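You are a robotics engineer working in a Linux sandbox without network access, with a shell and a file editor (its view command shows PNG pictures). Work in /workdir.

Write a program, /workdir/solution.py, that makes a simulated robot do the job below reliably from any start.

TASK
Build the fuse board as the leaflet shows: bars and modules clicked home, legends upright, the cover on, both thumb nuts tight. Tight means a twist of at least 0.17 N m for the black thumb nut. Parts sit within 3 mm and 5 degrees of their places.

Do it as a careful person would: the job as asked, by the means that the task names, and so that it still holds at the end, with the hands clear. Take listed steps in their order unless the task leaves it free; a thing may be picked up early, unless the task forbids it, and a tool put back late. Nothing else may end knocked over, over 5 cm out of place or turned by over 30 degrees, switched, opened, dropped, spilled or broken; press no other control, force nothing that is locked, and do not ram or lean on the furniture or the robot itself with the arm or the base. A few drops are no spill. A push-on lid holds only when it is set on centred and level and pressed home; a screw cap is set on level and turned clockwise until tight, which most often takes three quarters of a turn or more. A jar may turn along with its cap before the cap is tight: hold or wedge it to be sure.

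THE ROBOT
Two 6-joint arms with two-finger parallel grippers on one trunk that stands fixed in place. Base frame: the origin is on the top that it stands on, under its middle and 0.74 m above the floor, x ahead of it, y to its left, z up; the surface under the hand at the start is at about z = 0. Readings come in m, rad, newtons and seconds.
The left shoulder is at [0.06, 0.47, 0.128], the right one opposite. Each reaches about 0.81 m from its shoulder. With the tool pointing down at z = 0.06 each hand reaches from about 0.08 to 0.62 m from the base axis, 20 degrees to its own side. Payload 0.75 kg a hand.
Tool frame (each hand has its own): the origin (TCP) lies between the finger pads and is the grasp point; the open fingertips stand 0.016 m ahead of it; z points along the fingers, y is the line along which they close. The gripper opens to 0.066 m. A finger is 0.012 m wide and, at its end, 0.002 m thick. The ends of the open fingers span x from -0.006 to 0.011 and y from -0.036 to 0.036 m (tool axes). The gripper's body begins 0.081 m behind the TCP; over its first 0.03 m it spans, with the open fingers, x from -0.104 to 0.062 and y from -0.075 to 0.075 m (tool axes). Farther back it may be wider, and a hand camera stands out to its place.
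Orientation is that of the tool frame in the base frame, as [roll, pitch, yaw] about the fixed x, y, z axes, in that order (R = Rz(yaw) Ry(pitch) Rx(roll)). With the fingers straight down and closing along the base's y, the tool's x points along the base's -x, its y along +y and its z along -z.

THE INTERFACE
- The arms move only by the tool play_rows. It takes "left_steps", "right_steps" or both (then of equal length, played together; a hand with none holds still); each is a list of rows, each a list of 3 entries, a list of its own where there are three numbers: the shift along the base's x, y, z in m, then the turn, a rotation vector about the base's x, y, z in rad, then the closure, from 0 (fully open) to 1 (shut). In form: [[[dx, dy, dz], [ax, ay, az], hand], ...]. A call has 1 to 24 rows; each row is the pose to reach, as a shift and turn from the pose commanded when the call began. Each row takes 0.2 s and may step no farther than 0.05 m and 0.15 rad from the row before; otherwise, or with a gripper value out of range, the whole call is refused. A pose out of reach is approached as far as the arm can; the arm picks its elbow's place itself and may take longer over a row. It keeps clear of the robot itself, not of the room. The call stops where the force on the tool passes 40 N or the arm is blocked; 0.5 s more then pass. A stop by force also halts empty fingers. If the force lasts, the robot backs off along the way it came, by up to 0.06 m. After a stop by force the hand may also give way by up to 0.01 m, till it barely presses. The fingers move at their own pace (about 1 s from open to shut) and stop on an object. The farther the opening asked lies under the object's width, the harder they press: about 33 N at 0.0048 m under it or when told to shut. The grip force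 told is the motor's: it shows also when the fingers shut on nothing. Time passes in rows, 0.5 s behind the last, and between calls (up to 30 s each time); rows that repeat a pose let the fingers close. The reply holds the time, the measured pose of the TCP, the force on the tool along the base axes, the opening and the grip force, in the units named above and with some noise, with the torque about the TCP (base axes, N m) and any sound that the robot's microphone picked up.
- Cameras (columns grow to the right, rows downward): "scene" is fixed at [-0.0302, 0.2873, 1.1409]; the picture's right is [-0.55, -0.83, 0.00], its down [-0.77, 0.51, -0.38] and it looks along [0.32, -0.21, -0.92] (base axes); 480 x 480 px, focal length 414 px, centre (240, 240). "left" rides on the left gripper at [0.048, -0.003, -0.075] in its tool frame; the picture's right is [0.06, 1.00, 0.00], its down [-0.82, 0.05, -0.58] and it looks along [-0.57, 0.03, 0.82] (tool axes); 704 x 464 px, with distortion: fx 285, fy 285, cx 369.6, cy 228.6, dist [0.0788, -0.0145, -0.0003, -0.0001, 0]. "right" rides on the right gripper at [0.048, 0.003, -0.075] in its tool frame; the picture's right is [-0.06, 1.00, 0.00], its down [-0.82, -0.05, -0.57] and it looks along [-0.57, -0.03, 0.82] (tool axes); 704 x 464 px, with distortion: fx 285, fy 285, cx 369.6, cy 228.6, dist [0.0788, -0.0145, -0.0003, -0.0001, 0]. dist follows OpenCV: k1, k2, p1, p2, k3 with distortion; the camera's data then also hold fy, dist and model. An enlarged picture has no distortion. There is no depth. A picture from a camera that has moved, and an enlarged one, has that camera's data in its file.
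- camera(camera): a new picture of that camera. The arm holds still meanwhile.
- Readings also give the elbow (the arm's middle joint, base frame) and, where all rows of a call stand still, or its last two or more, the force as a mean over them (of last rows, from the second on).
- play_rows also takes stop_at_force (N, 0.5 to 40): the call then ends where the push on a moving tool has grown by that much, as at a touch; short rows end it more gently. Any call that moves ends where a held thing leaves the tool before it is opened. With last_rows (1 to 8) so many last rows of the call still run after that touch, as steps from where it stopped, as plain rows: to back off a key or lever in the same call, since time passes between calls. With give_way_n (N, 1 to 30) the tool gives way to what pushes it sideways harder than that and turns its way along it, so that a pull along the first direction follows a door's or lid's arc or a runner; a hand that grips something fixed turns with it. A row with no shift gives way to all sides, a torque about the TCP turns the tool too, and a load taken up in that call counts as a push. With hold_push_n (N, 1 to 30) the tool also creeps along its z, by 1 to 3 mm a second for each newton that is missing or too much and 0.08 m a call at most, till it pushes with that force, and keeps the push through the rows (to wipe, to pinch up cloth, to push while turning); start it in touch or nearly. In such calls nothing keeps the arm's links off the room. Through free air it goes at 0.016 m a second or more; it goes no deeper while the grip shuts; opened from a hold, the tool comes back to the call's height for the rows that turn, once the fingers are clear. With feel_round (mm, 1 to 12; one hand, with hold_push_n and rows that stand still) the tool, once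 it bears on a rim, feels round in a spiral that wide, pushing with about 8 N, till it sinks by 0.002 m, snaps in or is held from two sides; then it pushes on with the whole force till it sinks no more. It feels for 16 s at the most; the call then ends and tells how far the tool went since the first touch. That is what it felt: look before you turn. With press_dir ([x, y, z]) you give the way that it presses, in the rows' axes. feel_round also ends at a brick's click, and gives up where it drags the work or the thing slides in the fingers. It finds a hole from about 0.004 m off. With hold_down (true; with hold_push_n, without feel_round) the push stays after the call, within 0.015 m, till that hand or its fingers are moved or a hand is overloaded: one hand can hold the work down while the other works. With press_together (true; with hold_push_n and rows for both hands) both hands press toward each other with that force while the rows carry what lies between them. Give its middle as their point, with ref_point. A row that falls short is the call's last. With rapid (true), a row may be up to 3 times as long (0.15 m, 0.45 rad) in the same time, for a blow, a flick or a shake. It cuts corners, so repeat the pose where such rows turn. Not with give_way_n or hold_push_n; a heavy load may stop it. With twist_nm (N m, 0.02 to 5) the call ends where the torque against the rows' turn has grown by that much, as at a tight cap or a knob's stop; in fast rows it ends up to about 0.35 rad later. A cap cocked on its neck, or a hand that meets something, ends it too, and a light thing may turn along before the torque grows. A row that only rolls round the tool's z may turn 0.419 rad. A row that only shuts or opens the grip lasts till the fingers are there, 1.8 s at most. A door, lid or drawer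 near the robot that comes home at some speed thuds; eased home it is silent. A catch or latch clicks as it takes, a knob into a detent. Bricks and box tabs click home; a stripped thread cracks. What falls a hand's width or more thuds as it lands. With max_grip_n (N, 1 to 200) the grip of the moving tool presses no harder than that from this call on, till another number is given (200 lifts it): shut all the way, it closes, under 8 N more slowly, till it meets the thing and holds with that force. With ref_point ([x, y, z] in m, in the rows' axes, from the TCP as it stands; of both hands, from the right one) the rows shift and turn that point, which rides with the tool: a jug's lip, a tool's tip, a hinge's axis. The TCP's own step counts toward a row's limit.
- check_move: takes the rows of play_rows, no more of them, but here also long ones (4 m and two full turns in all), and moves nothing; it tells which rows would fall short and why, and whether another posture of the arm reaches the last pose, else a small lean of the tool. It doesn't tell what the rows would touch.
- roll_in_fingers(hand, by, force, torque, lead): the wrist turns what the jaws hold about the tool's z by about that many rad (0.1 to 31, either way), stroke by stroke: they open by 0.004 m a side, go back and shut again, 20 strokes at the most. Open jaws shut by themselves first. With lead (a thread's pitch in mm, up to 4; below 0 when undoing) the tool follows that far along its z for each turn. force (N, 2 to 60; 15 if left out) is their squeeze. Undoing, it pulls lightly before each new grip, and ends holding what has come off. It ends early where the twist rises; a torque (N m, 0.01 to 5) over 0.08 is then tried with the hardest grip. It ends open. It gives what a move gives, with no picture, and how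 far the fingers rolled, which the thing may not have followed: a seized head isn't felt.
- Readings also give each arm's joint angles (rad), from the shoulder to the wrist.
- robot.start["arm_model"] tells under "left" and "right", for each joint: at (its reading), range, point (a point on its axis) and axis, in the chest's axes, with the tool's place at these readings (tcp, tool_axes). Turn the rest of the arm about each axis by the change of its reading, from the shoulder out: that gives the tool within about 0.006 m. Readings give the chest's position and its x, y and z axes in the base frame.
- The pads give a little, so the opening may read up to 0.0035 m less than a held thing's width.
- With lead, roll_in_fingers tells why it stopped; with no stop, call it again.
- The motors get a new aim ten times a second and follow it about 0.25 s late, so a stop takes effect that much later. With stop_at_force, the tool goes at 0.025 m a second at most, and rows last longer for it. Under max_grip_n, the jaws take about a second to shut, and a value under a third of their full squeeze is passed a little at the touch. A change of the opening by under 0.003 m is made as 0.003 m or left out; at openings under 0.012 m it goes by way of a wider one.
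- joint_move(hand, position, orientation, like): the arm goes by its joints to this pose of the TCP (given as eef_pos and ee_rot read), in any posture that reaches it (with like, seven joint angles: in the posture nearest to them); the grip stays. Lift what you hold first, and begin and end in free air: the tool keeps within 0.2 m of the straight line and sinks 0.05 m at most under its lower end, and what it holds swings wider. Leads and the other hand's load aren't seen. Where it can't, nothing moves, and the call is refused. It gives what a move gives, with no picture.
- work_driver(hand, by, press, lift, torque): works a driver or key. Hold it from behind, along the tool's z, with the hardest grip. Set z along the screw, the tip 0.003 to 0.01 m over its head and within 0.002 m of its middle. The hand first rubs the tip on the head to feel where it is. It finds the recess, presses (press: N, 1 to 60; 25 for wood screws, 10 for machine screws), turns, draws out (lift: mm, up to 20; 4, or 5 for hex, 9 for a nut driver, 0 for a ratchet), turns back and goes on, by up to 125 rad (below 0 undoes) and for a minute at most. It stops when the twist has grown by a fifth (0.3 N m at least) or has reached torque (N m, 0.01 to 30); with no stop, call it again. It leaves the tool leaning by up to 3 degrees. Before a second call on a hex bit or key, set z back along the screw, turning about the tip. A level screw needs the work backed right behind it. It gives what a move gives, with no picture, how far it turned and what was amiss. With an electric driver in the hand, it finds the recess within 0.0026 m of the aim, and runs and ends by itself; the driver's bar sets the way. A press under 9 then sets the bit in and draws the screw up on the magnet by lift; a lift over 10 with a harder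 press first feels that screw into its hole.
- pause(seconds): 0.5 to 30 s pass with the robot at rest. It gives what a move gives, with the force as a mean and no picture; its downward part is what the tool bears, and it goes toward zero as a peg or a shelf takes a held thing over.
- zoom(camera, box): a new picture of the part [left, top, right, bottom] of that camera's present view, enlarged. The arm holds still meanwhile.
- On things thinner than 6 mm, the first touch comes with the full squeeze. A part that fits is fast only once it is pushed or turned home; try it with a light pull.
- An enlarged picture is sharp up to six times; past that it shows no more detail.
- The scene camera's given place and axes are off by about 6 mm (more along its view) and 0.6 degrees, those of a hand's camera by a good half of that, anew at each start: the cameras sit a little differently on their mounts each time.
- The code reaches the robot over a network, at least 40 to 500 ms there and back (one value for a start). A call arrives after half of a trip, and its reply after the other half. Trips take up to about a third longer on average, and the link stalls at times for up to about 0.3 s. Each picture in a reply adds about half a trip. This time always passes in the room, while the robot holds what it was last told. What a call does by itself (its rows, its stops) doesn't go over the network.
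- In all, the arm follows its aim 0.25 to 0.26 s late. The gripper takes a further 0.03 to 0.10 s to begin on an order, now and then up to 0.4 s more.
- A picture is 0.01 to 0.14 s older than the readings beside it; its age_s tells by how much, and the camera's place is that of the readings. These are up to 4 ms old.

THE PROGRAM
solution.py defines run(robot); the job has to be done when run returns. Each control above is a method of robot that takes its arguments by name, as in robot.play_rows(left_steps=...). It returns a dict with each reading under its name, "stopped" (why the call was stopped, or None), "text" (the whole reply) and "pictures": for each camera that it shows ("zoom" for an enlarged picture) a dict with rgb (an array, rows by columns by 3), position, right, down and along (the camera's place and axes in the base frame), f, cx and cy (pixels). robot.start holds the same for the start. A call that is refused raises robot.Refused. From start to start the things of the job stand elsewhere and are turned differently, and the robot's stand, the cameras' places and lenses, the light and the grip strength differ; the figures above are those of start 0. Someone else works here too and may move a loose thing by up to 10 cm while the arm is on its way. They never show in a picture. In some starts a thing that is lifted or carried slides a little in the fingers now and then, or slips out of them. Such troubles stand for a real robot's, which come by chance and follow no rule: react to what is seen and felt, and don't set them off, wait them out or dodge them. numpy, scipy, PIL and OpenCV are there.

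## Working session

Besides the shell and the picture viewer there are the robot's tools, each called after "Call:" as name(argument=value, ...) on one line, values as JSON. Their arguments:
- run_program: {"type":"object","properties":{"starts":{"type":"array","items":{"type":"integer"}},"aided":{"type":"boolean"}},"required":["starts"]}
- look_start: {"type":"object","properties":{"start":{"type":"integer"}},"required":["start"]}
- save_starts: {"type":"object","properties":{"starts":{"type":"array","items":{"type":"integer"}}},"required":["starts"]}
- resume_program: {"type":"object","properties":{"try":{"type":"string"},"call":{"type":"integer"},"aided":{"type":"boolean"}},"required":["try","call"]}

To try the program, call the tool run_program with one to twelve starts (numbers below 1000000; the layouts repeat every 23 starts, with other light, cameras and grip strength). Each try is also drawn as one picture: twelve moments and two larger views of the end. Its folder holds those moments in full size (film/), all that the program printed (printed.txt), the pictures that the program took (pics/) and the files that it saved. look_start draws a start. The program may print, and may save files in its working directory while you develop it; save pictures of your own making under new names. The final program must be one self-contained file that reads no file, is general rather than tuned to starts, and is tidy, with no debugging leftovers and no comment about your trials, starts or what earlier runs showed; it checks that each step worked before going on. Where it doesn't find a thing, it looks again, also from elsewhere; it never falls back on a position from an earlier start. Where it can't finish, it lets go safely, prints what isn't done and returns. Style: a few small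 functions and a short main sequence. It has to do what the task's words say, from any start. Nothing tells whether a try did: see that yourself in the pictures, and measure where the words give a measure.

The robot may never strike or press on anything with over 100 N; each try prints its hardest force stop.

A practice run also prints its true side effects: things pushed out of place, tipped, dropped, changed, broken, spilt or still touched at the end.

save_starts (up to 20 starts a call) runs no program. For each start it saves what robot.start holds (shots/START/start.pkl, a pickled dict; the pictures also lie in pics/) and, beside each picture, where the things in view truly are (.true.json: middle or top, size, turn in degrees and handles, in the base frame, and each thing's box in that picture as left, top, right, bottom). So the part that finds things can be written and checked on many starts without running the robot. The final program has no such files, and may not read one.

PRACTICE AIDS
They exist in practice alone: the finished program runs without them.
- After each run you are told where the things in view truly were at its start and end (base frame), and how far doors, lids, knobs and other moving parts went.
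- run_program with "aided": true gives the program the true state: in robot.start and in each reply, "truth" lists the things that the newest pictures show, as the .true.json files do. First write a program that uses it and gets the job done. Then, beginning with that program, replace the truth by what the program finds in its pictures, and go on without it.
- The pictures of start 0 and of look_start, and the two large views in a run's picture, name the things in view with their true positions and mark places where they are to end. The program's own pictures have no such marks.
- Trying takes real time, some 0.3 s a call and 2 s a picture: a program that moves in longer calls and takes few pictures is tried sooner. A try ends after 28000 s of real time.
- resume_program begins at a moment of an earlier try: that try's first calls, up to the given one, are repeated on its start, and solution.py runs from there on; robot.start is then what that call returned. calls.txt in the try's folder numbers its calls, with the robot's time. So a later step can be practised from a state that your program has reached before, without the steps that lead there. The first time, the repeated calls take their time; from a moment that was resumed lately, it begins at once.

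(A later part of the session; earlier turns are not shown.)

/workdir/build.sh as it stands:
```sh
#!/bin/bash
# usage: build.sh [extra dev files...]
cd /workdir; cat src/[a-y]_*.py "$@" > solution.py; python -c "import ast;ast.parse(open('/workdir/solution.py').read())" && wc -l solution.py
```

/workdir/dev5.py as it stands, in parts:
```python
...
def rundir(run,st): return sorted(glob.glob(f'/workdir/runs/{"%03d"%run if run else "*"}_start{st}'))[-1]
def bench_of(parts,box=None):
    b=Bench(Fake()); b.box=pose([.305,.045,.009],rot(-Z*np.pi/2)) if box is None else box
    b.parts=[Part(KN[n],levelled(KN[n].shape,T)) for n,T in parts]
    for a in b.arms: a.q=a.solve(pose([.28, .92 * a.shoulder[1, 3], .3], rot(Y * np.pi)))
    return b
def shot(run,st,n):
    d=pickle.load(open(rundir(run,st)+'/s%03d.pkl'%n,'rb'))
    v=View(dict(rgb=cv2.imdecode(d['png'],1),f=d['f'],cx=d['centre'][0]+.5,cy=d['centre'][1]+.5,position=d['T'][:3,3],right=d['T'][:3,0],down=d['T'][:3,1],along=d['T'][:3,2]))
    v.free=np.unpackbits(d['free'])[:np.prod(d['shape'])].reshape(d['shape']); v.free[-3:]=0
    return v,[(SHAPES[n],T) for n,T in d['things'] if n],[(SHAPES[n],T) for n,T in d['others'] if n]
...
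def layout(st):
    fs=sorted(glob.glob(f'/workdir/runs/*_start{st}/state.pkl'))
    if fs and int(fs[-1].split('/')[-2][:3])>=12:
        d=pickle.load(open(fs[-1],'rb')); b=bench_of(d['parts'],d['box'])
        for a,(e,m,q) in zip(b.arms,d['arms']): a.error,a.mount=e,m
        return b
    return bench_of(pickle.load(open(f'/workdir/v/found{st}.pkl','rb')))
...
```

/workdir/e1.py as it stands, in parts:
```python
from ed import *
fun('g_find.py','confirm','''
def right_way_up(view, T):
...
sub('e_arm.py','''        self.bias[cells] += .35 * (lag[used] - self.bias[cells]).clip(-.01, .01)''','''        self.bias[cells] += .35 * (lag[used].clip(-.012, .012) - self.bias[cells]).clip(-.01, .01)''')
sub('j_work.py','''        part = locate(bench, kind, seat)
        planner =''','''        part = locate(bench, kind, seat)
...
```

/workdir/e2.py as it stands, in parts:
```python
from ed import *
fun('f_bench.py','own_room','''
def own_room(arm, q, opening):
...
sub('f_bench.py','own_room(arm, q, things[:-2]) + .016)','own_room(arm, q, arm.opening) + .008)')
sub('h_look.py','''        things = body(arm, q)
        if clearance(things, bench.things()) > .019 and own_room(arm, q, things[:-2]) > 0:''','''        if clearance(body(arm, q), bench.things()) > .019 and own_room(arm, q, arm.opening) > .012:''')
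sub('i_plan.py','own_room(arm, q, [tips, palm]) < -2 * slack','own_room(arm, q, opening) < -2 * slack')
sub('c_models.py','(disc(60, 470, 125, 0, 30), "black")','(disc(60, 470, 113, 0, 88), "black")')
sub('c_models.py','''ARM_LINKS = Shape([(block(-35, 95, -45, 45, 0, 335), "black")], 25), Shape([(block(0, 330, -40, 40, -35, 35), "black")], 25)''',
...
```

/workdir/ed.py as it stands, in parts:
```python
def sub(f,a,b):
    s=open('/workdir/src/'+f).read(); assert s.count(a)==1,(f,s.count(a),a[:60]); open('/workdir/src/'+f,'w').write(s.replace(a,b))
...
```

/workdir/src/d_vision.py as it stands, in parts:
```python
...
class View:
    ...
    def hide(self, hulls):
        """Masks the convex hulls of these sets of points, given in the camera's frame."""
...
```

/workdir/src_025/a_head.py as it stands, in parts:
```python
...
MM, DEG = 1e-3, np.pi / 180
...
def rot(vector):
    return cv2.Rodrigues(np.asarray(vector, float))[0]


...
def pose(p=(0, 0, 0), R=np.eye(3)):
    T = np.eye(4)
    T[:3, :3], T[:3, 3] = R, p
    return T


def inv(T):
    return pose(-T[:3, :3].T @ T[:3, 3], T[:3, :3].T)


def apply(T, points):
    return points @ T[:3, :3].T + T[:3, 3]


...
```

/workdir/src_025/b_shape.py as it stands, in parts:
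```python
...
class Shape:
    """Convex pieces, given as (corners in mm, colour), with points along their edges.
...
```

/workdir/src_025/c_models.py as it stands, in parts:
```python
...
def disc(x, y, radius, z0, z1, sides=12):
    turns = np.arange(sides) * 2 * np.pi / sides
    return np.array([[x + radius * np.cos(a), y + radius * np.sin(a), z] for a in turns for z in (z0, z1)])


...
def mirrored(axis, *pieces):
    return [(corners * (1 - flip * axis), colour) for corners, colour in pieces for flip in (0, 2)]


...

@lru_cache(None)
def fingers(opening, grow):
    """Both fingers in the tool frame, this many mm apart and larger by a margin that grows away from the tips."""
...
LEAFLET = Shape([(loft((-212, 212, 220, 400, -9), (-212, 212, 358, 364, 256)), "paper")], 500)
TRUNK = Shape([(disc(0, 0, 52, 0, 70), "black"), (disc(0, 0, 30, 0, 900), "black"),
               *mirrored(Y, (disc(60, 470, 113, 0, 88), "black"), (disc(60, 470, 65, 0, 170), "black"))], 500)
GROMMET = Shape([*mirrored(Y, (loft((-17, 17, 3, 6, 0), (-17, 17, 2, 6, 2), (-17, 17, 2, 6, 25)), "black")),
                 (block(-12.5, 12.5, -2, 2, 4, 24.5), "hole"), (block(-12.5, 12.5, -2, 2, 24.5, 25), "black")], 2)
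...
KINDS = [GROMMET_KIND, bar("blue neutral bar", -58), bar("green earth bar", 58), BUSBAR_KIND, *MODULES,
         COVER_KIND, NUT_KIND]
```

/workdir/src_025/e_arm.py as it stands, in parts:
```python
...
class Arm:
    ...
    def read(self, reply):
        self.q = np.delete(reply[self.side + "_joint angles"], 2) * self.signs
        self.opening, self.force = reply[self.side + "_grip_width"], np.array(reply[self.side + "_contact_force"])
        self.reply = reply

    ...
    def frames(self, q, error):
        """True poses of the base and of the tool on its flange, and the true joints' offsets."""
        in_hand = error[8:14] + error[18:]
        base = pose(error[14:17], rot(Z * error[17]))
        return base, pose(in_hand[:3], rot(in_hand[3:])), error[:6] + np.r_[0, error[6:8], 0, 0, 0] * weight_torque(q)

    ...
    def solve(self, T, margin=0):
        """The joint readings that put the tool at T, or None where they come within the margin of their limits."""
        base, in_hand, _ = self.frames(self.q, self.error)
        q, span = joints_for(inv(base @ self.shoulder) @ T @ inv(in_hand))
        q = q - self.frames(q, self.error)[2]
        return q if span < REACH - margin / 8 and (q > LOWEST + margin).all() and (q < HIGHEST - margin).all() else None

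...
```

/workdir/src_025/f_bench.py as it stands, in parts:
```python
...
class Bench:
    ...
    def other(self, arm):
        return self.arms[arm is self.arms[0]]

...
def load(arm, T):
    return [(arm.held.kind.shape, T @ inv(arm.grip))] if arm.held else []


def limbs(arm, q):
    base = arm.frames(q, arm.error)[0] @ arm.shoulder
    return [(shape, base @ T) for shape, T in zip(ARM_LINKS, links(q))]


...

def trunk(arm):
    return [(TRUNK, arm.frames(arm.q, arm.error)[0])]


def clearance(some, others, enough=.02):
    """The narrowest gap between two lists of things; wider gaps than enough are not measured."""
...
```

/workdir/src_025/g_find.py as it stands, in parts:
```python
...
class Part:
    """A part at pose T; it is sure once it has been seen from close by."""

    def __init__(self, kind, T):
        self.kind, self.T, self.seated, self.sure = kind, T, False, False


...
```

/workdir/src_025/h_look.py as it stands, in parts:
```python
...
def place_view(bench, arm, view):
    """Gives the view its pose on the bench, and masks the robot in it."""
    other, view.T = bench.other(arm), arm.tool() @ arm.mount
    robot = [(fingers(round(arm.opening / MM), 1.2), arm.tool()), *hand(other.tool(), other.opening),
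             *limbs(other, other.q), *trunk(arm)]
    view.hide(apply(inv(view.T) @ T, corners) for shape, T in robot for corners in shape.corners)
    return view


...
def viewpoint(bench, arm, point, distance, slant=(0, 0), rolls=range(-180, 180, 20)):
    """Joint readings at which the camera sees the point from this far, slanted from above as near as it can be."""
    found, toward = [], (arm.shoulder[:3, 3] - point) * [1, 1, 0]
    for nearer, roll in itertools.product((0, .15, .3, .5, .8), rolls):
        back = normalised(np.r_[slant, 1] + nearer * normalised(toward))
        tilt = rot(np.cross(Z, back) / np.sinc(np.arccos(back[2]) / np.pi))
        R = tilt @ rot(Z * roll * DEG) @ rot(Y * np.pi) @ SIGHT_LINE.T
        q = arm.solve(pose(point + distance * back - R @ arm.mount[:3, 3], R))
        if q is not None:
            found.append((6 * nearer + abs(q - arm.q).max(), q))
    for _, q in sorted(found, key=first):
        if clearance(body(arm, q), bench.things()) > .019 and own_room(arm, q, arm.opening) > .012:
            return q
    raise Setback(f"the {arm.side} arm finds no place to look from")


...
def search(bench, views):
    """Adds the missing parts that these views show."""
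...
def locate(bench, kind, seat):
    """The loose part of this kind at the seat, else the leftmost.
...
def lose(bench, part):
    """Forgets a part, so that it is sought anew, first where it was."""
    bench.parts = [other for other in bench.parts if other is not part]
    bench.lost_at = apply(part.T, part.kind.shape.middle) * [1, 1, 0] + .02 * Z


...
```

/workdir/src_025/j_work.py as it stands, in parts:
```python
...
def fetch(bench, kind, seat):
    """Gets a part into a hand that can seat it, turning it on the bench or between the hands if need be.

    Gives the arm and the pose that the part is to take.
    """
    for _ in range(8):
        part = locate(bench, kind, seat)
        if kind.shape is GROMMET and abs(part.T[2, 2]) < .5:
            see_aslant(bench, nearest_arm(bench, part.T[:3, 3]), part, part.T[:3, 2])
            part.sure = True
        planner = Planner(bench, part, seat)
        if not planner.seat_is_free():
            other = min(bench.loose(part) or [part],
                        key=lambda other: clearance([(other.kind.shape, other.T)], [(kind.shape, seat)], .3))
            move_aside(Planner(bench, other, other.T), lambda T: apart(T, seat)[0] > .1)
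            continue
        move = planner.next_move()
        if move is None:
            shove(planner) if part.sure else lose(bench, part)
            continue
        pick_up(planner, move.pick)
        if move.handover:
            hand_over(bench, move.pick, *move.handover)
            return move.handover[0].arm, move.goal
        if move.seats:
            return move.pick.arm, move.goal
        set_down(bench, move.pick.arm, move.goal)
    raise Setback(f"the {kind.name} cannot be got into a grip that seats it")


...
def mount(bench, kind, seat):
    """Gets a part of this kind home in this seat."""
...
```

View /workdir/v/a.png

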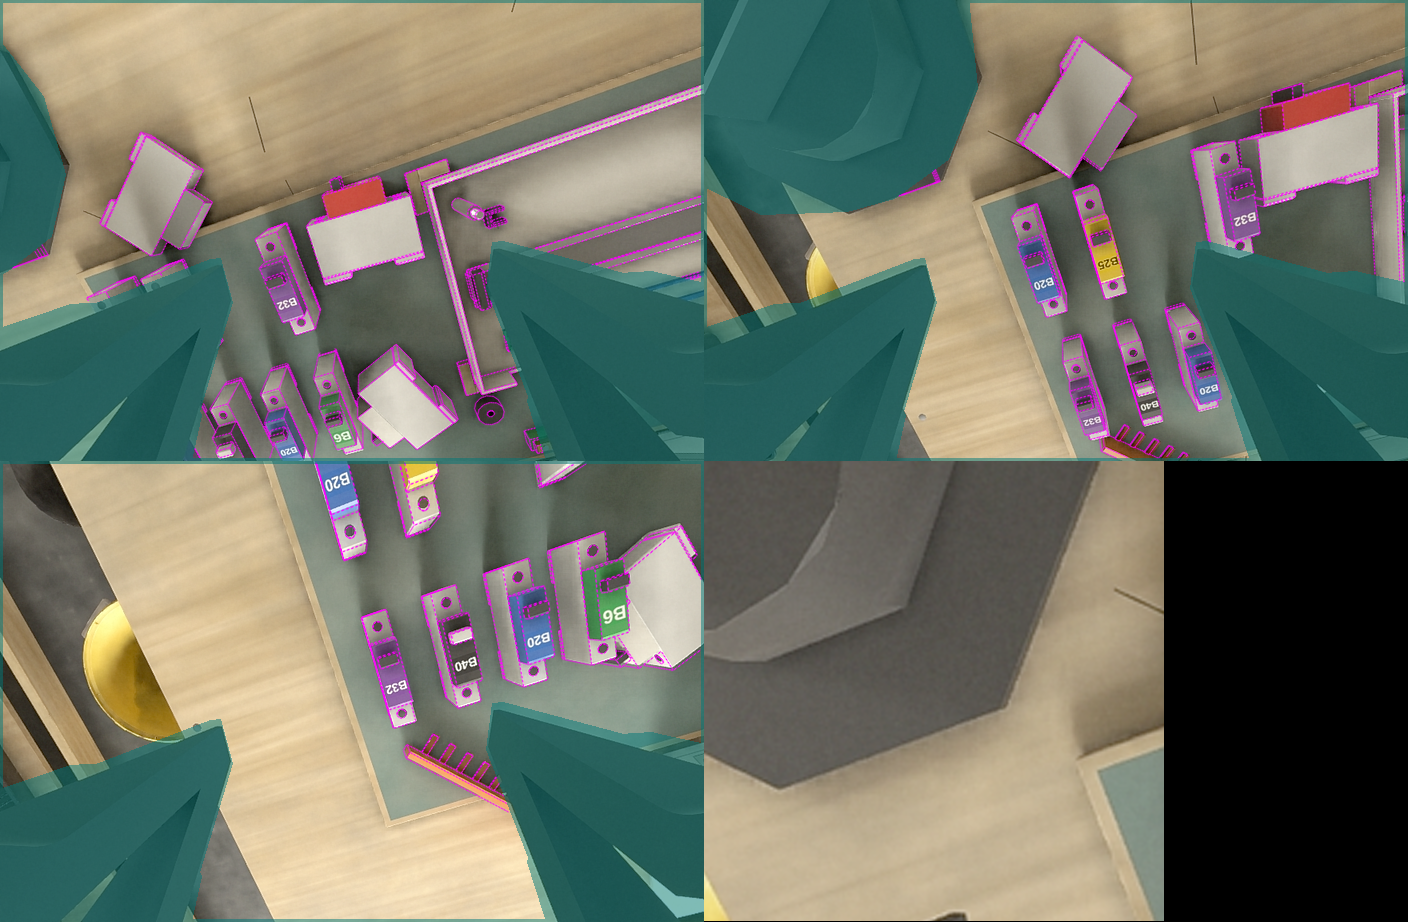

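```bash
cd /workdir && cat > t87.py <<'EOF'
from dev5 import *
b=layout(56); b.parts=[p for p in b.parts if p.T[1,3]>-.44]
rng=np.random.default_rng(0)
for title,opts in (('search',[(.3,s) for s in [(-.3,0),(.1,.3),(.1,-.3)]]),('aslant',None)):
    print(title)
    for x in np.arange(.6,.07,-.05):
        row=''
        for y in np.arange(.56,-.57,-.04):
            p=np.array([x,y,.02]); arm=b.arms[int(y<0)]
            if clearance([(GROMMET,pose(p))],[(LEAFLET,b.box)]+trunk(arm),.01)<0: row+='#'; continue
            o=opts
            if o is None:
                ax=[rot(Z*a*DEG)@X for a in (0,45,90,135)]; o=[(.184,.9*(a*np.sign(a@(arm.shoulder[:3,3]-p)))[:2]) for a in ax]
            bad=0
            for d,s in o:
                try: viewpoint(b,arm,p,d,s)
                except Setback: bad+=1
            row+=str(bad) if bad else '.'
        print('%.2f'%x,row,flush=True)
EOF
time OMP_NUM_THREADS=1 python t87.py
```

```text
search
0.60 ........###########..........
0.55 ........###########..........
0.50 .............................
0.45 .............................
0.40 .............................
0.35 .............................
0.30 .............................
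0.25 .............................
0.20 .............................
0.15 .####....................###.
0.10 ######..................#####
aslant
0.60 ........###########1.........
0.55 ........###########..........
0.50 .............................
0.45 .............................
0.40 ...................123321....
0.35 ...................12111.....
0.30 ..1...............1122.......
0.25 111121.............2.2132221.
0.20 22322211...........1.23122222
0.15 3####322..............223###3
0.10 ######332............244#####
real	1m8.299s
user	1m7.314s
sys	0m0.092s
```

```bash
cd /workdir && cat > e4.py <<'EOF'
from ed import *
sub('h_look.py', '''    for nearer, roll in itertools.product((0, .15, .3, .5, .8), rolls):
''', '''    for nearer, farther, roll in itertools.product((0, .15, .3, .5, .8, -.9, -1.5), (0, .07), rolls):
''')
sub('h_look.py', '''        q = arm.solve(pose(point + distance * back - R @ arm.mount[:3, 3], R))
        if q is not None:
            found.append((6 * nearer + abs(q - arm.q).max(), q))
''', '''        q = arm.solve(pose(point + (distance + farther) * back - R @ arm.mount[:3, 3], R))
        if q is not None:
            found.append((6 * abs(nearer) + 70 * farther + abs(q - arm.q).max(), q))
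''')
sub('c_models.py', '''TRUNK = Shape([(disc(0, 0, 52, 0, 70), "black"), (disc(0, 0, 30, 0, 900), "black"),
               *mirrored(Y, (disc(60, 470, 113, 0, 88), "black"), (disc(60, 470, 65, 0, 170), "black"))], 500)
''', '''TRUNK, TRUNK_MASK = trunk_shape(0), trunk_shape(10)
''')
sub('c_models.py', '''@lru_cache(None)
def fingers(''', '''def trunk_shape(grow):
    """The robot's column and the feet of its arms, wider by this many mm."""
    feet = mirrored(Y, (disc(60, 470, 113 + grow, 0, 88), "black"), (disc(60, 470, 65 + grow, 0, 170), "black"))
    return Shape([(disc(0, 0, 52 + grow, 0, 70), "black"), (disc(0, 0, 30 + grow, 0, 900), "black"), *feet], 500)


@lru_cache(None)
def fingers(''')
sub('f_bench.py', '''def trunk(arm):
    return [(TRUNK, arm.frames(arm.q, arm.error)[0])]
''', '''def trunk(arm, shape=TRUNK):
    return [(shape, arm.frames(arm.q, arm.error)[0])]
''')
sub('h_look.py', "*limbs(other, other.q), *trunk(arm)]", "*limbs(other, other.q), *trunk(arm, TRUNK_MASK)]")
sub('g_find.py', '''    """A part at pose T; it is sure once it has been seen from close by."""
''', '''    """A part at pose T; it is sure once it has been seen from close by, and counts the tries to get hold of it."""
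''')
sub('g_find.py', "self.kind, self.T, self.seated, self.sure = kind, T, False, False", "self.kind, self.T, self.seated, self.sure, self.tries = kind, T, False, False, 0")
sub('j_work.py', '''        part = locate(bench, kind, seat)
        if kind.shape is GROMMET''', '''        part = locate(bench, kind, seat)
        part.tries += 1
        if part.tries > 4:
            lose(bench, part)
            continue
        if kind.shape is GROMMET''')
EOF
python e4.py; time OMP_NUM_THREADS=1 python t87.py
```

```text
search
0.60 ........###########..........
0.55 ........###########..........
0.50 .............................
0.45 .............................
0.40 .............................
0.35 .............................
0.30 .............................
0.25 .............................
0.20 .............................
0.15 .####....................###.
0.10 ######..................#####
aslant
0.60 ........###########..........
0.55 ........###########..........
0.50 .............................
0.45 .............................
0.40 .............................
0.35 .............................
0.30 .............................
0.25 .............................
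0.20 .............................
0.15 .####....................###.
0.10 ######..................#####
real	2m22.898s
user	2m18.813s
sys	0m0.085s
```

```bash
cd /workdir && cat > t88.py <<'EOF'
from dev5 import *
import dev5,re
for a in sys.argv[1:]:
    run,st=map(int,a.split(':')); d=rundir(run,st); s=int(re.findall(r'#(\d+) search',open(d+'/log.txt').read())[0])
    S=[shot(run,st,n) for n in range(s-11,s+1)]; state=pickle.load(open(d+'/state.pkl','rb')); b=bench_of([],state['box'])
    for arm,(e,m,q) in zip(b.arms,state['arms']): arm.error,arm.mount=e,m
    for k,(v,*_) in enumerate(S):
        arm=b.arms[k<6]; v.hide(apply(inv(v.T)@T,c) for sh,T in trunk(arm,TRUNK_MASK) for c in sh.corners)
    Q=[]; dev5.FOUND=lambda name,T,share,gain,right: name.startswith('=>') and Q.append('%s %s %.2f %.0f %.2f'%(name[3:9],(T[:3,3]*1000).round(),share,gain*1e6,right))
    found=search(b,[x[0] for x in S])
    missing=[k.name for k in KINDS for _ in range(len(k.seats)-sum(p.kind is k for p in b.parts))]
    new=[q for q,p in zip(Q,found) if not any(n==p.kind.name and np.linalg.norm(apply(T,p.kind.shape.middle)-apply(p.T,p.kind.shape.middle))<.008 for n,T in state['parts'])]
    print(a,'missing',missing,'new',new,flush=True)
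EOF
export OMP_NUM_THREADS=1; (python t88.py 26:56 23:65 23:46 > v/p1.txt & python t88.py 23:68 23:55 23:54 > v/p2.txt; wait); cat v/p1.txt v/p2.txt; timeout 300 python mock.py 0 | tail -1
```

```text
26:56 missing [] new ['gromme [479. 407.   8.] 0.42 136 0.78']
23:65 missing [] new []
23:46 missing [] new []
23:68 missing [] new []
23:55 missing [] new ['black  [ 367. -319.    6.] 0.39 613 0.64']
23:54 missing [] new []
0 sim 660 s, 377 calls, cpu 25
```

```bash
cd /workdir && cp -r src src_027 && ./build.sh x_dev.py x_main1.py
```

```text
2083 solution.py
```

Call:
run_program(starts=[69,70,71,73,74,75,76,79,80,81])

```text
start 69: the program ran to its end; ended at 1713 s after 707 calls; force stops 0; side effects: none; picture: runs/027_start69/film.png
truly, at the start (base frame, m): slide-in grommet middle [0.5, 0.437, 0.021], turned 35.0 degrees; slide-in grommet middle [0.44, 0.441, 0.021], turned -83.0 degrees; slide-in grommet middle [0.532, 0.315, 0.011], turned -137.0 degrees; slide-in grommet middle [0.492, 0.184, 0.021], turned 110.0 degrees; orange busbar middle [0.483, -0.339, 0.021], turned 110.0 degrees; fuse board cover middle [0.297, 0.362, 0.033], turned 78.0 degrees; blue neutral bar middle [0.485, 0.074, 0.016], turned 83.0 degrees; green earth bar middle [0.48, -0.021, 0.021], turned -90.0 degrees; red main switch middle [0.169, -0.129, 0.024], turned -180.0 degrees; white trip switch middle [0.37, -0.155, 0.047], turned -90.0 degrees; black breaker middle [0.37, -0.318, 0.047], turned -90.0 degrees; purple breaker middle [0.245, -0.22, 0.047], turned -90.0 degrees; purple breaker middle [0.37, -0.367, 0.047], turned -90.0 degrees; yellow breaker middle [0.245, -0.318, 0.047], turned -90.0 degrees; blue breaker middle [0.37, -0.269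, 0.047], turned -90.0 degrees; blue breaker middle [0.245, -0.367, 0.047], turned -90.0 degrees
truly, at the end (base frame, m): slide-in grommet middle [0.399, 0.132, 0.026], turned -90.0 degrees; slide-in grommet middle [0.399, 0.011, 0.026], turned 90.0 degrees; slide-in grommet middle [0.399, -0.049, 0.026], turned 90.0 degrees; fuse board cover middle [0.305, 0.044, 0.063], turned -90.0 degrees; blue neutral bar middle [0.366, 0.1, 0.025], turned 90.0 degrees; green earth bar middle [0.367, -0.016, 0.025], turned -90.0 degrees; red main switch middle [0.305, 0.132, 0.058], turned -90.0 degrees; white trip switch middle [0.305, 0.096, 0.058], turned -90.0 degrees; black breaker middle [0.305, 0.069, 0.058], turned -90.0 degrees; purple breaker middle [0.305, 0.051, 0.058], turned -90.0 degrees; purple breaker middle [0.306, 0.033, 0.058], turned -90.0 degrees; yellow breaker middle [0.306, 0.015, 0.058], turned -90.0 degrees; blue breaker middle [0.306, -0.003, 0.058], turned -90.0 degrees; blue breaker middle [0.306, -0.021, 0.058], turned -90.0 degrees; green breaker middle [0.306, -0.039, 0.058], turned -90.0 degrees; grey blank module middle [0.306, -0.057, 0.054], turned -90.0 degrees
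++++++++++++++++++++ 3346

start 70: the program ran to its end; ended at 1607 s after 698 calls; force stops 0; side effects: none; picture: runs/027_start70/film.png
truly, at the start (base frame, m): slide-in grommet middle [0.505, 0.297, 0.021], turned 79.0 degrees; slide-in grommet middle [0.452, 0.348, 0.021], turned -139.0 degrees; slide-in grommet middle [0.467, 0.487, 0.021], turned -144.0 degrees; slide-in grommet middle [0.5, 0.169, 0.021], turned 85.0 degrees; orange busbar middle [0.455, -0.295, 0.021], turned -84.0 degrees; fuse board cover middle [0.305, 0.345, 0.033], turned -90.0 degrees; blue neutral bar middle [0.48, 0.101, 0.021], turned -90.0 degrees; green earth bar middle [0.431, 0.095, 0.016], turned -100.0 degrees; red main switch middle [0.153, -0.07, 0.023], turned 151.0 degrees; white trip switch middle [0.376, -0.155, 0.027], turned -108.0 degrees; black breaker middle [0.37, -0.318, 0.047], turned -90.0 degrees; purple breaker middle [0.245, -0.22, 0.047], turned -90.0 degrees; purple breaker middle [0.37, -0.367, 0.047], turned -90.0 degrees; yellow breaker middle [0.245, -0.318, 0.047], turned -90.0 degrees; blue breaker middle [0.37, -0.269, 0.047], turned -90.0 degrees; blue breaker middle [0.245, -0.367, 0.047], turned -90.0 degrees
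truly, at the end (base frame, m): slide-in grommet middle [0.399, -0.049, 0.026], turned -90.0 degrees; fuse board cover middle [0.305, 0.04, 0.063], turned -90.0 degrees; blue neutral bar middle [0.365, 0.099, 0.025], turned -90.0 degrees; green earth bar middle [0.366, -0.017, 0.025], turned -90.0 degrees; white trip switch middle [0.304, 0.095, 0.058], turned -90.0 degrees; black breaker middle [0.305, 0.068, 0.058], turned -90.0 degrees; purple breaker middle [0.305, 0.05, 0.058], turned -90.0 degrees; purple breaker middle [0.305, 0.032, 0.058], turned -90.0 degrees; yellow breaker middle [0.305, 0.014, 0.058], turned -90.0 degrees; blue breaker middle [0.305, -0.004, 0.058], turned -90.0 degrees; blue breaker middle [0.305, -0.022, 0.058], turned -90.0 degrees; green breaker middle [0.305, -0.04, 0.058], turned -90.0 degrees; grey blank module middle [0.305, -0.058, 0.054], turned -90.0 degrees; black thumb nut middle [0.235, -0.071, 0.081], turned 48.0 degrees
++++++++++++++++++++ 3231

start 71: the program ran to its end; ended at 1510 s after 695 calls; force stops 0; side effects: none; picture: runs/027_start71/film.png
truly, at the start (base frame, m): slide-in grommet middle [0.419, 0.402, 0.021], turned 90.0 degrees; slide-in grommet middle [0.485, 0.427, 0.021], turned 127.0 degrees; slide-in grommet middle [0.433, 0.271, 0.021], turned 92.0 degrees; slide-in grommet middle [0.475, 0.247, 0.021], turned -90.0 degrees; orange busbar middle [0.527, -0.303, 0.02], turned -166.0 degrees; fuse board cover middle [0.305, 0.345, 0.033], turned -90.0 degrees; blue neutral bar middle [0.442, 0.151, 0.016], turned 90.0 degrees; green earth bar middle [0.441, 0.047, 0.016], turned -79.0 degrees; red main switch middle [0.135, -0.184, 0.022], turned -178.0 degrees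; white trip switch middle [0.37, -0.155, 0.047], turned -90.0 degrees; black breaker middle [0.37, -0.318, 0.047], turned -90.0 degrees; purple breaker middle [0.245, -0.22, 0.047], turned -90.0 degrees; purple breaker middle [0.37, -0.367, 0.047], turned -90.0 degrees; yellow breaker middle [0.245, -0.318, 0.047], turned -90.0 degrees; blue breaker middle [0.37, -0.269, 0.047], turned -90.0 degrees; blue breaker middle [0.245, -0.367, 0.047], turned -90.0 degrees
truly, at the end (base frame, m): slide-in grommet middle [0.398, 0.072, 0.026], turned -90.0 degrees; slide-in grommet middle [0.398, 0.132, 0.026], turned 90.0 degrees; slide-in grommet middle [0.398, -0.049, 0.026], turned 90.0 degrees; orange busbar middle [0.262, 0.041, 0.025], turned -90.0 degrees; fuse board cover middle [0.304, 0.043, 0.063], turned -90.0 degrees; blue neutral bar middle [0.365, 0.099, 0.025], turned -90.0 degrees; green earth bar middle [0.365, -0.017, 0.025], turned -90.0 degrees; red main switch middle [0.304, 0.13, 0.058], turned -90.0 degrees; white trip switch middle [0.304, 0.095, 0.058], turned -90.0 degrees; blue breaker middle [0.304, -0.004, 0.058], turned -90.0 degrees; blue breaker middle [0.305, -0.022, 0.058], turned -90.0 degrees; green breaker middle [0.304, -0.04, 0.058], turned -90.0 degrees; grey blank module middle [0.305, -0.058, 0.054], turned -90.0 degrees; black thumb nut middle [0.234, 0.153, 0.081], turned -153.0 degrees; black thumb nut middle [0.235, -0.071, 0.081], turned 27.0 degrees
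++++++++++++++++++++ 3078

start 73: the program ran to its end; ended at 1388 s after 728 calls; force stops 3, the hardest at 44 N; side effects: cu nut0 is still touched; picture: runs/027_start73/film.png
truly, at the start (base frame, m): slide-in grommet middle [0.441, 0.478, 0.021], turned 25.0 degrees; slide-in grommet middle [0.432, 0.306, 0.021], turned 109.0 degrees; slide-in grommet middle [0.511, 0.401, 0.021], turned 23.0 degrees; slide-in grommet middle [0.45, 0.246, 0.021], turned -143.0 degrees; orange busbar middle [0.273, -0.436, 0.013], turned -6.0 degrees; fuse board cover middle [0.305, 0.345, 0.033], turned -90.0 degrees; blue neutral bar middle [0.48, 0.101, 0.021], turned -90.0 degrees; green earth bar middle [0.469, -0.093, 0.016], turned 76.0 degrees; red main switch middle [0.152, -0.135, 0.022], turned 180.0 degrees; white trip switch middle [0.37, -0.155, 0.047], turned -90.0 degrees; black breaker middle [0.37, -0.318, 0.047], turned -90.0 degrees; purple breaker middle [0.245, -0.22, 0.047], turned -90.0 degrees; purple breaker middle [0.37, -0.367, 0.047], turned -90.0 degrees; yellow breaker middle [0.245, -0.318, 0.047], turned -90.0 degrees; blue breaker middle [0.37, -0.269, 0.047], turned -90.0 degrees; blue breaker middle [0.245, -0.367, 0.047], turned -90.0 degrees
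truly, at the end (base frame, m): slide-in grommet middle [0.396, 0.137, 0.032], turned -90.0 degrees; fuse board cover middle [0.303, 0.045, 0.066], turned -90.0 degrees; blue neutral bar middle [0.364, 0.105, 0.03], turned -89.0 degrees; green earth bar middle [0.365, -0.011, 0.027], turned 90.0 degrees; red main switch middle [0.303, 0.135, 0.064], turned -90.0 degrees; white trip switch middle [0.303, 0.099, 0.063], turned -90.0 degrees; black breaker middle [0.304, 0.073, 0.063], turned -90.0 degrees; purple breaker middle [0.303, 0.055, 0.062], turned -90.0 degrees; purple breaker middle [0.303, 0.037, 0.062], turned -90.0 degrees; yellow breaker middle [0.304, 0.019, 0.061], turned -90.0 degrees; blue breaker middle [0.304, 0.001, 0.061], turned -90.0 degrees; blue breaker middle [0.304, -0.017, 0.06], turned -90.0 degrees; green breaker middle [0.304, -0.035, 0.06], turned -90.0 degrees; grey blank module middle [0.304, -0.053, 0.055], turned 90.0 degrees; black thumb nut middle [0.228, 0.145, 0.12], turned 73.0 degrees; black thumb nut middle [0.458, -0.142, 0.017], turned 105.0 degrees
<run_path>.Setback: no place to put the thumb nut down
++++++++++++++++++- 2951

start 74: the program ran to its end; ended at 1862 s after 840 calls; force stops 2, the hardest at 47 N; side effects: none; picture: runs/027_start74/film.png
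truly, at the start (base frame, m): slide-in grommet middle [0.538, 0.311, 0.006], turned 115.0 degrees; slide-in grommet middle [0.507, 0.455, 0.021], turned 15.0 degrees; slide-in grommet middle [0.315, 0.203, 0.021], turned 3.0 degrees; slide-in grommet middle [0.475, 0.247, 0.021], turned -90.0 degrees; orange busbar middle [0.471, -0.286, 0.021], turned 106.0 degrees; fuse board cover middle [0.297, 0.381, 0.033], turned 96.0 degrees; blue neutral bar middle [0.459, 0.085, 0.016], turned -128.0 degrees; green earth bar middle [0.452, -0.047, 0.016], turned -52.0 degrees; red main switch middle [0.146, -0.152, 0.022], turned 175.0 degrees; white trip switch middle [0.37, -0.155, 0.047], turned -90.0 degrees; black breaker middle [0.37, -0.318, 0.047], turned -90.0 degrees; purple breaker middle [0.245, -0.22, 0.047], turned -90.0 degrees; purple breaker middle [0.37, -0.367, 0.047], turned -90.0 degrees; yellow breaker middle [0.245, -0.318, 0.047], turned -90.0 degrees; blue breaker middle [0.37, -0.269, 0.047], turned -90.0 degrees; blue breaker middle [0.245, -0.367, 0.047], turned -90.0 degrees
truly, at the end (base frame, m): slide-in grommet middle [0.398, -0.049, 0.026], turned 90.0 degrees; slide-in grommet middle [0.399, 0.012, 0.026], turned -90.0 degrees; fuse board cover middle [0.305, 0.04, 0.063], turned -90.0 degrees; blue neutral bar middle [0.366, 0.099, 0.025], turned -89.0 degrees; green earth bar middle [0.366, -0.017, 0.025], turned -90.0 degrees; red main switch middle [0.304, 0.131, 0.058], turned -90.0 degrees; white trip switch middle [0.305, 0.095, 0.058], turned -90.0 degrees; black breaker middle [0.305, 0.068, 0.058], turned -90.0 degrees; purple breaker middle [0.305, 0.05, 0.058], turned -90.0 degrees; purple breaker middle [0.305, 0.032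, 0.058], turned -90.0 degrees; yellow breaker middle [0.305, 0.014, 0.058], turned -90.0 degrees; blue breaker middle [0.305, -0.004, 0.058], turned -90.0 degrees; blue breaker middle [0.305, -0.022, 0.058], turned -90.0 degrees; green breaker middle [0.305, -0.04, 0.058], turned -90.0 degrees; grey blank module middle [0.306, -0.058, 0.054], turned -90.0 degrees; black thumb nut middle [0.234, 0.153, 0.081], turned -121.0 degrees
++++++++++++++++++++ 3580

start 75: the program ran to its end; ended at 496 s after 289 calls; force stops 3, the hardest at 42 N; side effects: cu blue bar is still touched; picture: runs/027_start75/film.png
truly, at the start (base frame, m): slide-in grommet middle [0.528, 0.48, 0.018], turned 24.0 degrees; slide-in grommet middle [0.46, 0.472, 0.021], turned 85.0 degrees; slide-in grommet middle [0.508, 0.403, 0.021], turned 116.0 degrees; slide-in grommet middle [0.475, 0.247, 0.021], turned -90.0 degrees; orange busbar middle [0.45, -0.36, 0.021], turned 89.0 degrees; fuse board cover middle [0.275, 0.407, 0.033], turned -119.0 degrees; blue neutral bar middle [0.453, 0.06, 0.016], turned -42.0 degrees; green earth bar middle [0.48, -0.021, 0.021], turned -90.0 degrees; red main switch middle [0.144, 0.039, 0.022], turned 169.0 degrees; white trip switch middle [0.37, -0.155, 0.047], turned -90.0 degrees; black breaker middle [0.37, -0.318, 0.047], turned -90.0 degrees; purple breaker middle [0.245, -0.22, 0.047], turned -90.0 degrees; purple breaker middle [0.37, -0.367, 0.047], turned -90.0 degrees; yellow breaker middle [0.245, -0.318, 0.047], turned -90.0 degrees; blue breaker middle [0.37, -0.269, 0.047], turned -90.0 degrees; blue breaker middle [0.245, -0.367, 0.047], turned -90.0 degrees
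truly, at the end (base frame, m): slide-in grommet middle [0.397, 0.132, 0.026], turned -90.0 degrees; slide-in grommet middle [0.398, 0.071, 0.026], turned -89.0 degrees; slide-in grommet middle [0.398, 0.012, 0.026], turned 90.0 degrees; orange busbar middle [0.451, -0.36, 0.021], turned 89.0 degrees; fuse board cover middle [0.275, 0.407, 0.033], turned -119.0 degrees; blue neutral bar middle [0.366, 0.104, 0.128], turned -90.0 degrees; green earth bar middle [0.48, -0.021, 0.021], turned -90.0 degrees; red main switch middle [0.144, 0.039, 0.022], turned 170.0 degrees; white trip switch middle [0.37, -0.155, 0.047], turned -90.0 degrees; black breaker middle [0.37, -0.318, 0.047], turned -90.0 degrees; purple breaker middle [0.245, -0.22, 0.047], turned -90.0 degrees; purple breaker middle [0.37, -0.367, 0.047], turned -90.0 degrees; yellow breaker middle [0.245, -0.318, 0.047], turned -90.0 degrees; blue breaker middle [0.37, -0.269, 0.047], turned -90.0 degrees; blue breaker middle [0.245, -0.367, 0.047], turned -90.0 degrees; green breaker middle [0.37, -0.22, 0.047], turned -90.0 degrees
<run_path>.Setback: no place to put the blue neutral bar down
++++- 1103

start 76: the program ran to its end; ended at 1793 s after 778 calls; force stops 1, the hardest at 40 N; side effects: none; picture: runs/027_start76/film.png
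truly, at the start (base frame, m): slide-in grommet middle [0.486, 0.303, 0.021], turned 163.0 degrees; slide-in grommet middle [0.509, 0.392, 0.021], turned 3.0 degrees; slide-in grommet middle [0.432, 0.343, 0.021], turned -161.0 degrees; slide-in grommet middle [0.482, 0.197, 0.021], turned -120.0 degrees; orange busbar middle [0.46, -0.355, 0.021], turned 99.0 degrees; fuse board cover middle [0.305, 0.345, 0.033], turned -90.0 degrees; blue neutral bar middle [0.432, 0.127, 0.016], turned 78.0 degrees; green earth bar middle [0.459, -0.043, 0.016], turned -34.0 degrees; red main switch middle [0.155, 0.069, 0.022], turned 180.0 degrees; white trip switch middle [0.38, -0.147, 0.027], turned -111.0 degrees; black breaker middle [0.37, -0.318, 0.047], turned -90.0 degrees; purple breaker middle [0.245, -0.22, 0.047], turned -90.0 degrees; purple breaker middle [0.37, -0.367, 0.047], turned -90.0 degrees; yellow breaker middle [0.245, -0.318, 0.047], turned -90.0 degrees; blue breaker middle [0.37, -0.269, 0.047], turned -90.0 degrees; blue breaker middle [0.245, -0.367, 0.047], turned -90.0 degrees
truly, at the end (base frame, m): slide-in grommet middle [0.399, 0.071, 0.026], turned 90.0 degrees; slide-in grommet middle [0.4, -0.05, 0.026], turned 90.0 degrees; orange busbar middle [0.263, 0.04, 0.025], turned -90.0 degrees; fuse board cover middle [0.306, 0.042, 0.063], turned -90.0 degrees; blue neutral bar middle [0.366, 0.099, 0.025], turned 90.0 degrees; green earth bar middle [0.367, -0.017, 0.025], turned -90.0 degrees; red main switch middle [0.305, 0.129, 0.058], turned -90.0 degrees; white trip switch middle [0.305, 0.094, 0.058], turned -90.0 degrees; black breaker middle [0.305, 0.067, 0.058], turned -90.0 degrees; purple breaker middle [0.306, 0.049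, 0.058], turned -90.0 degrees; purple breaker middle [0.306, 0.031, 0.058], turned -90.0 degrees; yellow breaker middle [0.306, 0.013, 0.058], turned -90.0 degrees; blue breaker middle [0.306, -0.005, 0.058], turned -90.0 degrees; blue breaker middle [0.306, -0.023, 0.058], turned -90.0 degrees; green breaker middle [0.306, -0.041, 0.058], turned -90.0 degrees; grey blank module middle [0.306, -0.059, 0.054], turned -90.0 degrees
++++++++++++++++++++ 3668

start 79: the program ran to its end; ended at 1980 s after 836 calls; force stops 0; side effects: none; picture: runs/027_start79/film.png
truly, at the start (base frame, m): slide-in grommet middle [0.486, 0.409, 0.021], turned -2.0 degrees; slide-in grommet middle [0.529, 0.3, 0.006], turned -84.0 degrees; slide-in grommet middle [0.423, 0.355, 0.021], turned -81.0 degrees; slide-in grommet middle [0.436, 0.236, 0.021], turned -25.0 degrees; orange busbar middle [0.501, -0.301, 0.021], turned 44.0 degrees; fuse board cover middle [0.305, 0.345, 0.033], turned -90.0 degrees; blue neutral bar middle [0.48, 0.101, 0.021], turned -90.0 degrees; green earth bar middle [0.48, -0.021, 0.021], turned -90.0 degrees; red main switch middle [0.221, -0.151, 0.027], turned -176.0 degrees; white trip switch middle [0.394, -0.173, 0.027], turned -91.0 degrees; black breaker middle [0.37, -0.318, 0.047], turned -90.0 degrees; purple breaker middle [0.245, -0.22, 0.047], turned -90.0 degrees; purple breaker middle [0.37, -0.367, 0.047], turned -90.0 degrees; yellow breaker middle [0.245, -0.318, 0.047], turned -90.0 degrees; blue breaker middle [0.37, -0.269, 0.047], turned -90.0 degrees; blue breaker middle [0.245, -0.367, 0.047], turned -90.0 degrees
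truly, at the end (base frame, m): slide-in grommet middle [0.398, 0.07, 0.026], turned 90.0 degrees; orange busbar middle [0.263, 0.041, 0.025], turned -90.0 degrees; fuse board cover middle [0.305, 0.04, 0.063], turned -90.0 degrees; blue neutral bar middle [0.366, 0.099, 0.025], turned 90.0 degrees; green earth bar middle [0.366, -0.017, 0.025], turned -90.0 degrees; red main switch middle [0.305, 0.131, 0.058], turned -90.0 degrees; white trip switch middle [0.305, 0.095, 0.058], turned -90.0 degrees; black breaker middle [0.305, 0.068, 0.058], turned -90.0 degrees; purple breaker middle [0.305, 0.05, 0.058], turned -90.0 degrees; purple breaker middle [0.306, 0.032, 0.058], turned -90.0 degrees; yellow breaker middle [0.305, 0.014, 0.058], turned -90.0 degrees; blue breaker middle [0.306, -0.004, 0.058], turned -90.0 degrees; blue breaker middle [0.305, -0.022, 0.058], turned -90.0 degrees; green breaker middle [0.306, -0.04, 0.058], turned -90.0 degrees; grey blank module middle [0.306, -0.058, 0.054], turned -90.0 degrees; black thumb nut middle [0.235, 0.153, 0.081], turned -149.0 degrees
++++++++++++++++++++ 3596

start 80: the program ran to its end; ended at 1746 s after 760 calls; force stops 0; side effects: none; picture: runs/027_start80/film.png
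truly, at the start (base frame, m): slide-in grommet middle [0.513, 0.414, 0.021], turned -108.0 degrees; slide-in grommet middle [0.533, 0.313, 0.006], turned -102.0 degrees; slide-in grommet middle [0.441, 0.511, 0.006], turned -175.0 degrees; slide-in grommet middle [0.412, 0.243, 0.021], turned 82.0 degrees; orange busbar middle [0.494, -0.349, 0.021], turned 119.0 degrees; fuse board cover middle [0.297, 0.425, 0.033], turned 100.0 degrees; blue neutral bar middle [0.457, 0.067, 0.016], turned 9.0 degrees; green earth bar middle [0.474, -0.049, 0.016], turned 96.0 degrees; red main switch middle [0.187, -0.167, 0.027], turned 162.0 degrees; white trip switch middle [0.37, -0.155, 0.047], turned -90.0 degrees; black breaker middle [0.37, -0.318, 0.047], turned -90.0 degrees; purple breaker middle [0.245, -0.22, 0.047], turned -90.0 degrees; purple breaker middle [0.37, -0.367, 0.047], turned -90.0 degrees; yellow breaker middle [0.245, -0.318, 0.047], turned -90.0 degrees; blue breaker middle [0.37, -0.269, 0.047], turned -90.0 degrees; blue breaker middle [0.245, -0.367, 0.047], turned -90.0 degrees
truly, at the end (base frame, m): slide-in grommet middle [0.398, 0.071, 0.026], turned -91.0 degrees; fuse board cover middle [0.304, 0.039, 0.063], turned -90.0 degrees; blue neutral bar middle [0.365, 0.098, 0.025], turned -90.0 degrees; green earth bar middle [0.366, -0.018, 0.025], turned 90.0 degrees; red main switch middle [0.304, 0.13, 0.058], turned -90.0 degrees; white trip switch middle [0.304, 0.094, 0.058], turned -90.0 degrees; black breaker middle [0.304, 0.067, 0.058], turned -90.0 degrees; purple breaker middle [0.304, 0.049, 0.058], turned -90.0 degrees; blue breaker middle [0.305, -0.005, 0.058], turned -90.0 degrees; blue breaker middle [0.305, -0.023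, 0.058], turned -90.0 degrees; green breaker middle [0.305, -0.041, 0.058], turned -90.0 degrees; grey blank module middle [0.305, -0.059, 0.054], turned -90.0 degrees; black thumb nut middle [0.234, 0.151, 0.081], turned -88.0 degrees; black thumb nut middle [0.235, -0.073, 0.081], turned -67.0 degrees
++++++++++++++++++++ 3347

start 81: the program ran to its end; ended at 7951 s after 4590 calls; force stops 154, the hardest at 53 N; side effects: cu blank is still touched; picture: runs/027_start81/film.png
truly, at the start (base frame, m): slide-in grommet middle [0.484, 0.505, 0.006], turned -170.0 degrees; slide-in grommet middle [0.475, 0.424, 0.021], turned 123.0 degrees; slide-in grommet middle [0.523, 0.289, 0.019], turned -148.0 degrees; slide-in grommet middle [0.489, 0.233, 0.021], turned -66.0 degrees; orange busbar middle [0.442, -0.231, 0.021], turned -89.0 degrees; fuse board cover middle [0.305, 0.345, 0.033], turned -90.0 degrees; blue neutral bar middle [0.44, -0.011, 0.016], turned -72.0 degrees; green earth bar middle [0.471, 0.057, 0.016], turned -7.0 degrees; red main switch middle [0.153, -0.155, 0.023], turned 180.0 degrees; white trip switch middle [0.293, -0.147, 0.027], turned 54.0 degrees; black breaker middle [0.37, -0.318, 0.047], turned -90.0 degrees; purple breaker middle [0.245, -0.22, 0.047], turned -90.0 degrees; purple breaker middle [0.37, -0.367, 0.047], turned -90.0 degrees; yellow breaker middle [0.245, -0.318, 0.047], turned -90.0 degrees; blue breaker middle [0.37, -0.269, 0.047], turned -90.0 degrees; blue breaker middle [0.245, -0.367, 0.047], turned -90.0 degrees
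truly, at the end (base frame, m): slide-in grommet middle [0.401, 0.079, 0.031], turned -90.0 degrees; slide-in grommet middle [0.4, 0.139, 0.032], turned 90.0 degrees; slide-in grommet middle [0.401, 0.019, 0.029], turned 90.0 degrees; slide-in grommet middle [0.401, -0.041, 0.028], turned -90.0 degrees; orange busbar middle [0.265, 0.048, 0.029], turned -90.0 degrees; fuse board cover middle [0.307, 0.349, 0.033], turned -90.0 degrees; blue neutral bar middle [0.368, 0.107, 0.03], turned 90.0 degrees; green earth bar middle [0.369, -0.008, 0.027], turned -90.0 degrees; red main switch middle [0.307, 0.138, 0.064], turned -90.0 degrees; white trip switch middle [0.307, 0.102, 0.063], turned -90.0 degrees; black breaker middle [0.308, 0.075, 0.062], turned -90.0 degrees; purple breaker middle [0.308, 0.057, 0.068], turned -90.0 degrees; purple breaker middle [0.308, 0.039, 0.061], turned -90.0 degrees; yellow breaker middle [0.311, -0.142, 0.047], turned -90.0 degrees; blue breaker middle [0.134, -0.085, 0.038], turned -120.0 degrees; blue breaker middle [0.247, -0.363, 0.047], turned -90.0 degrees
<run_path>.Setback: no place to put the grey blank down
++++++++++++----- 20227
```

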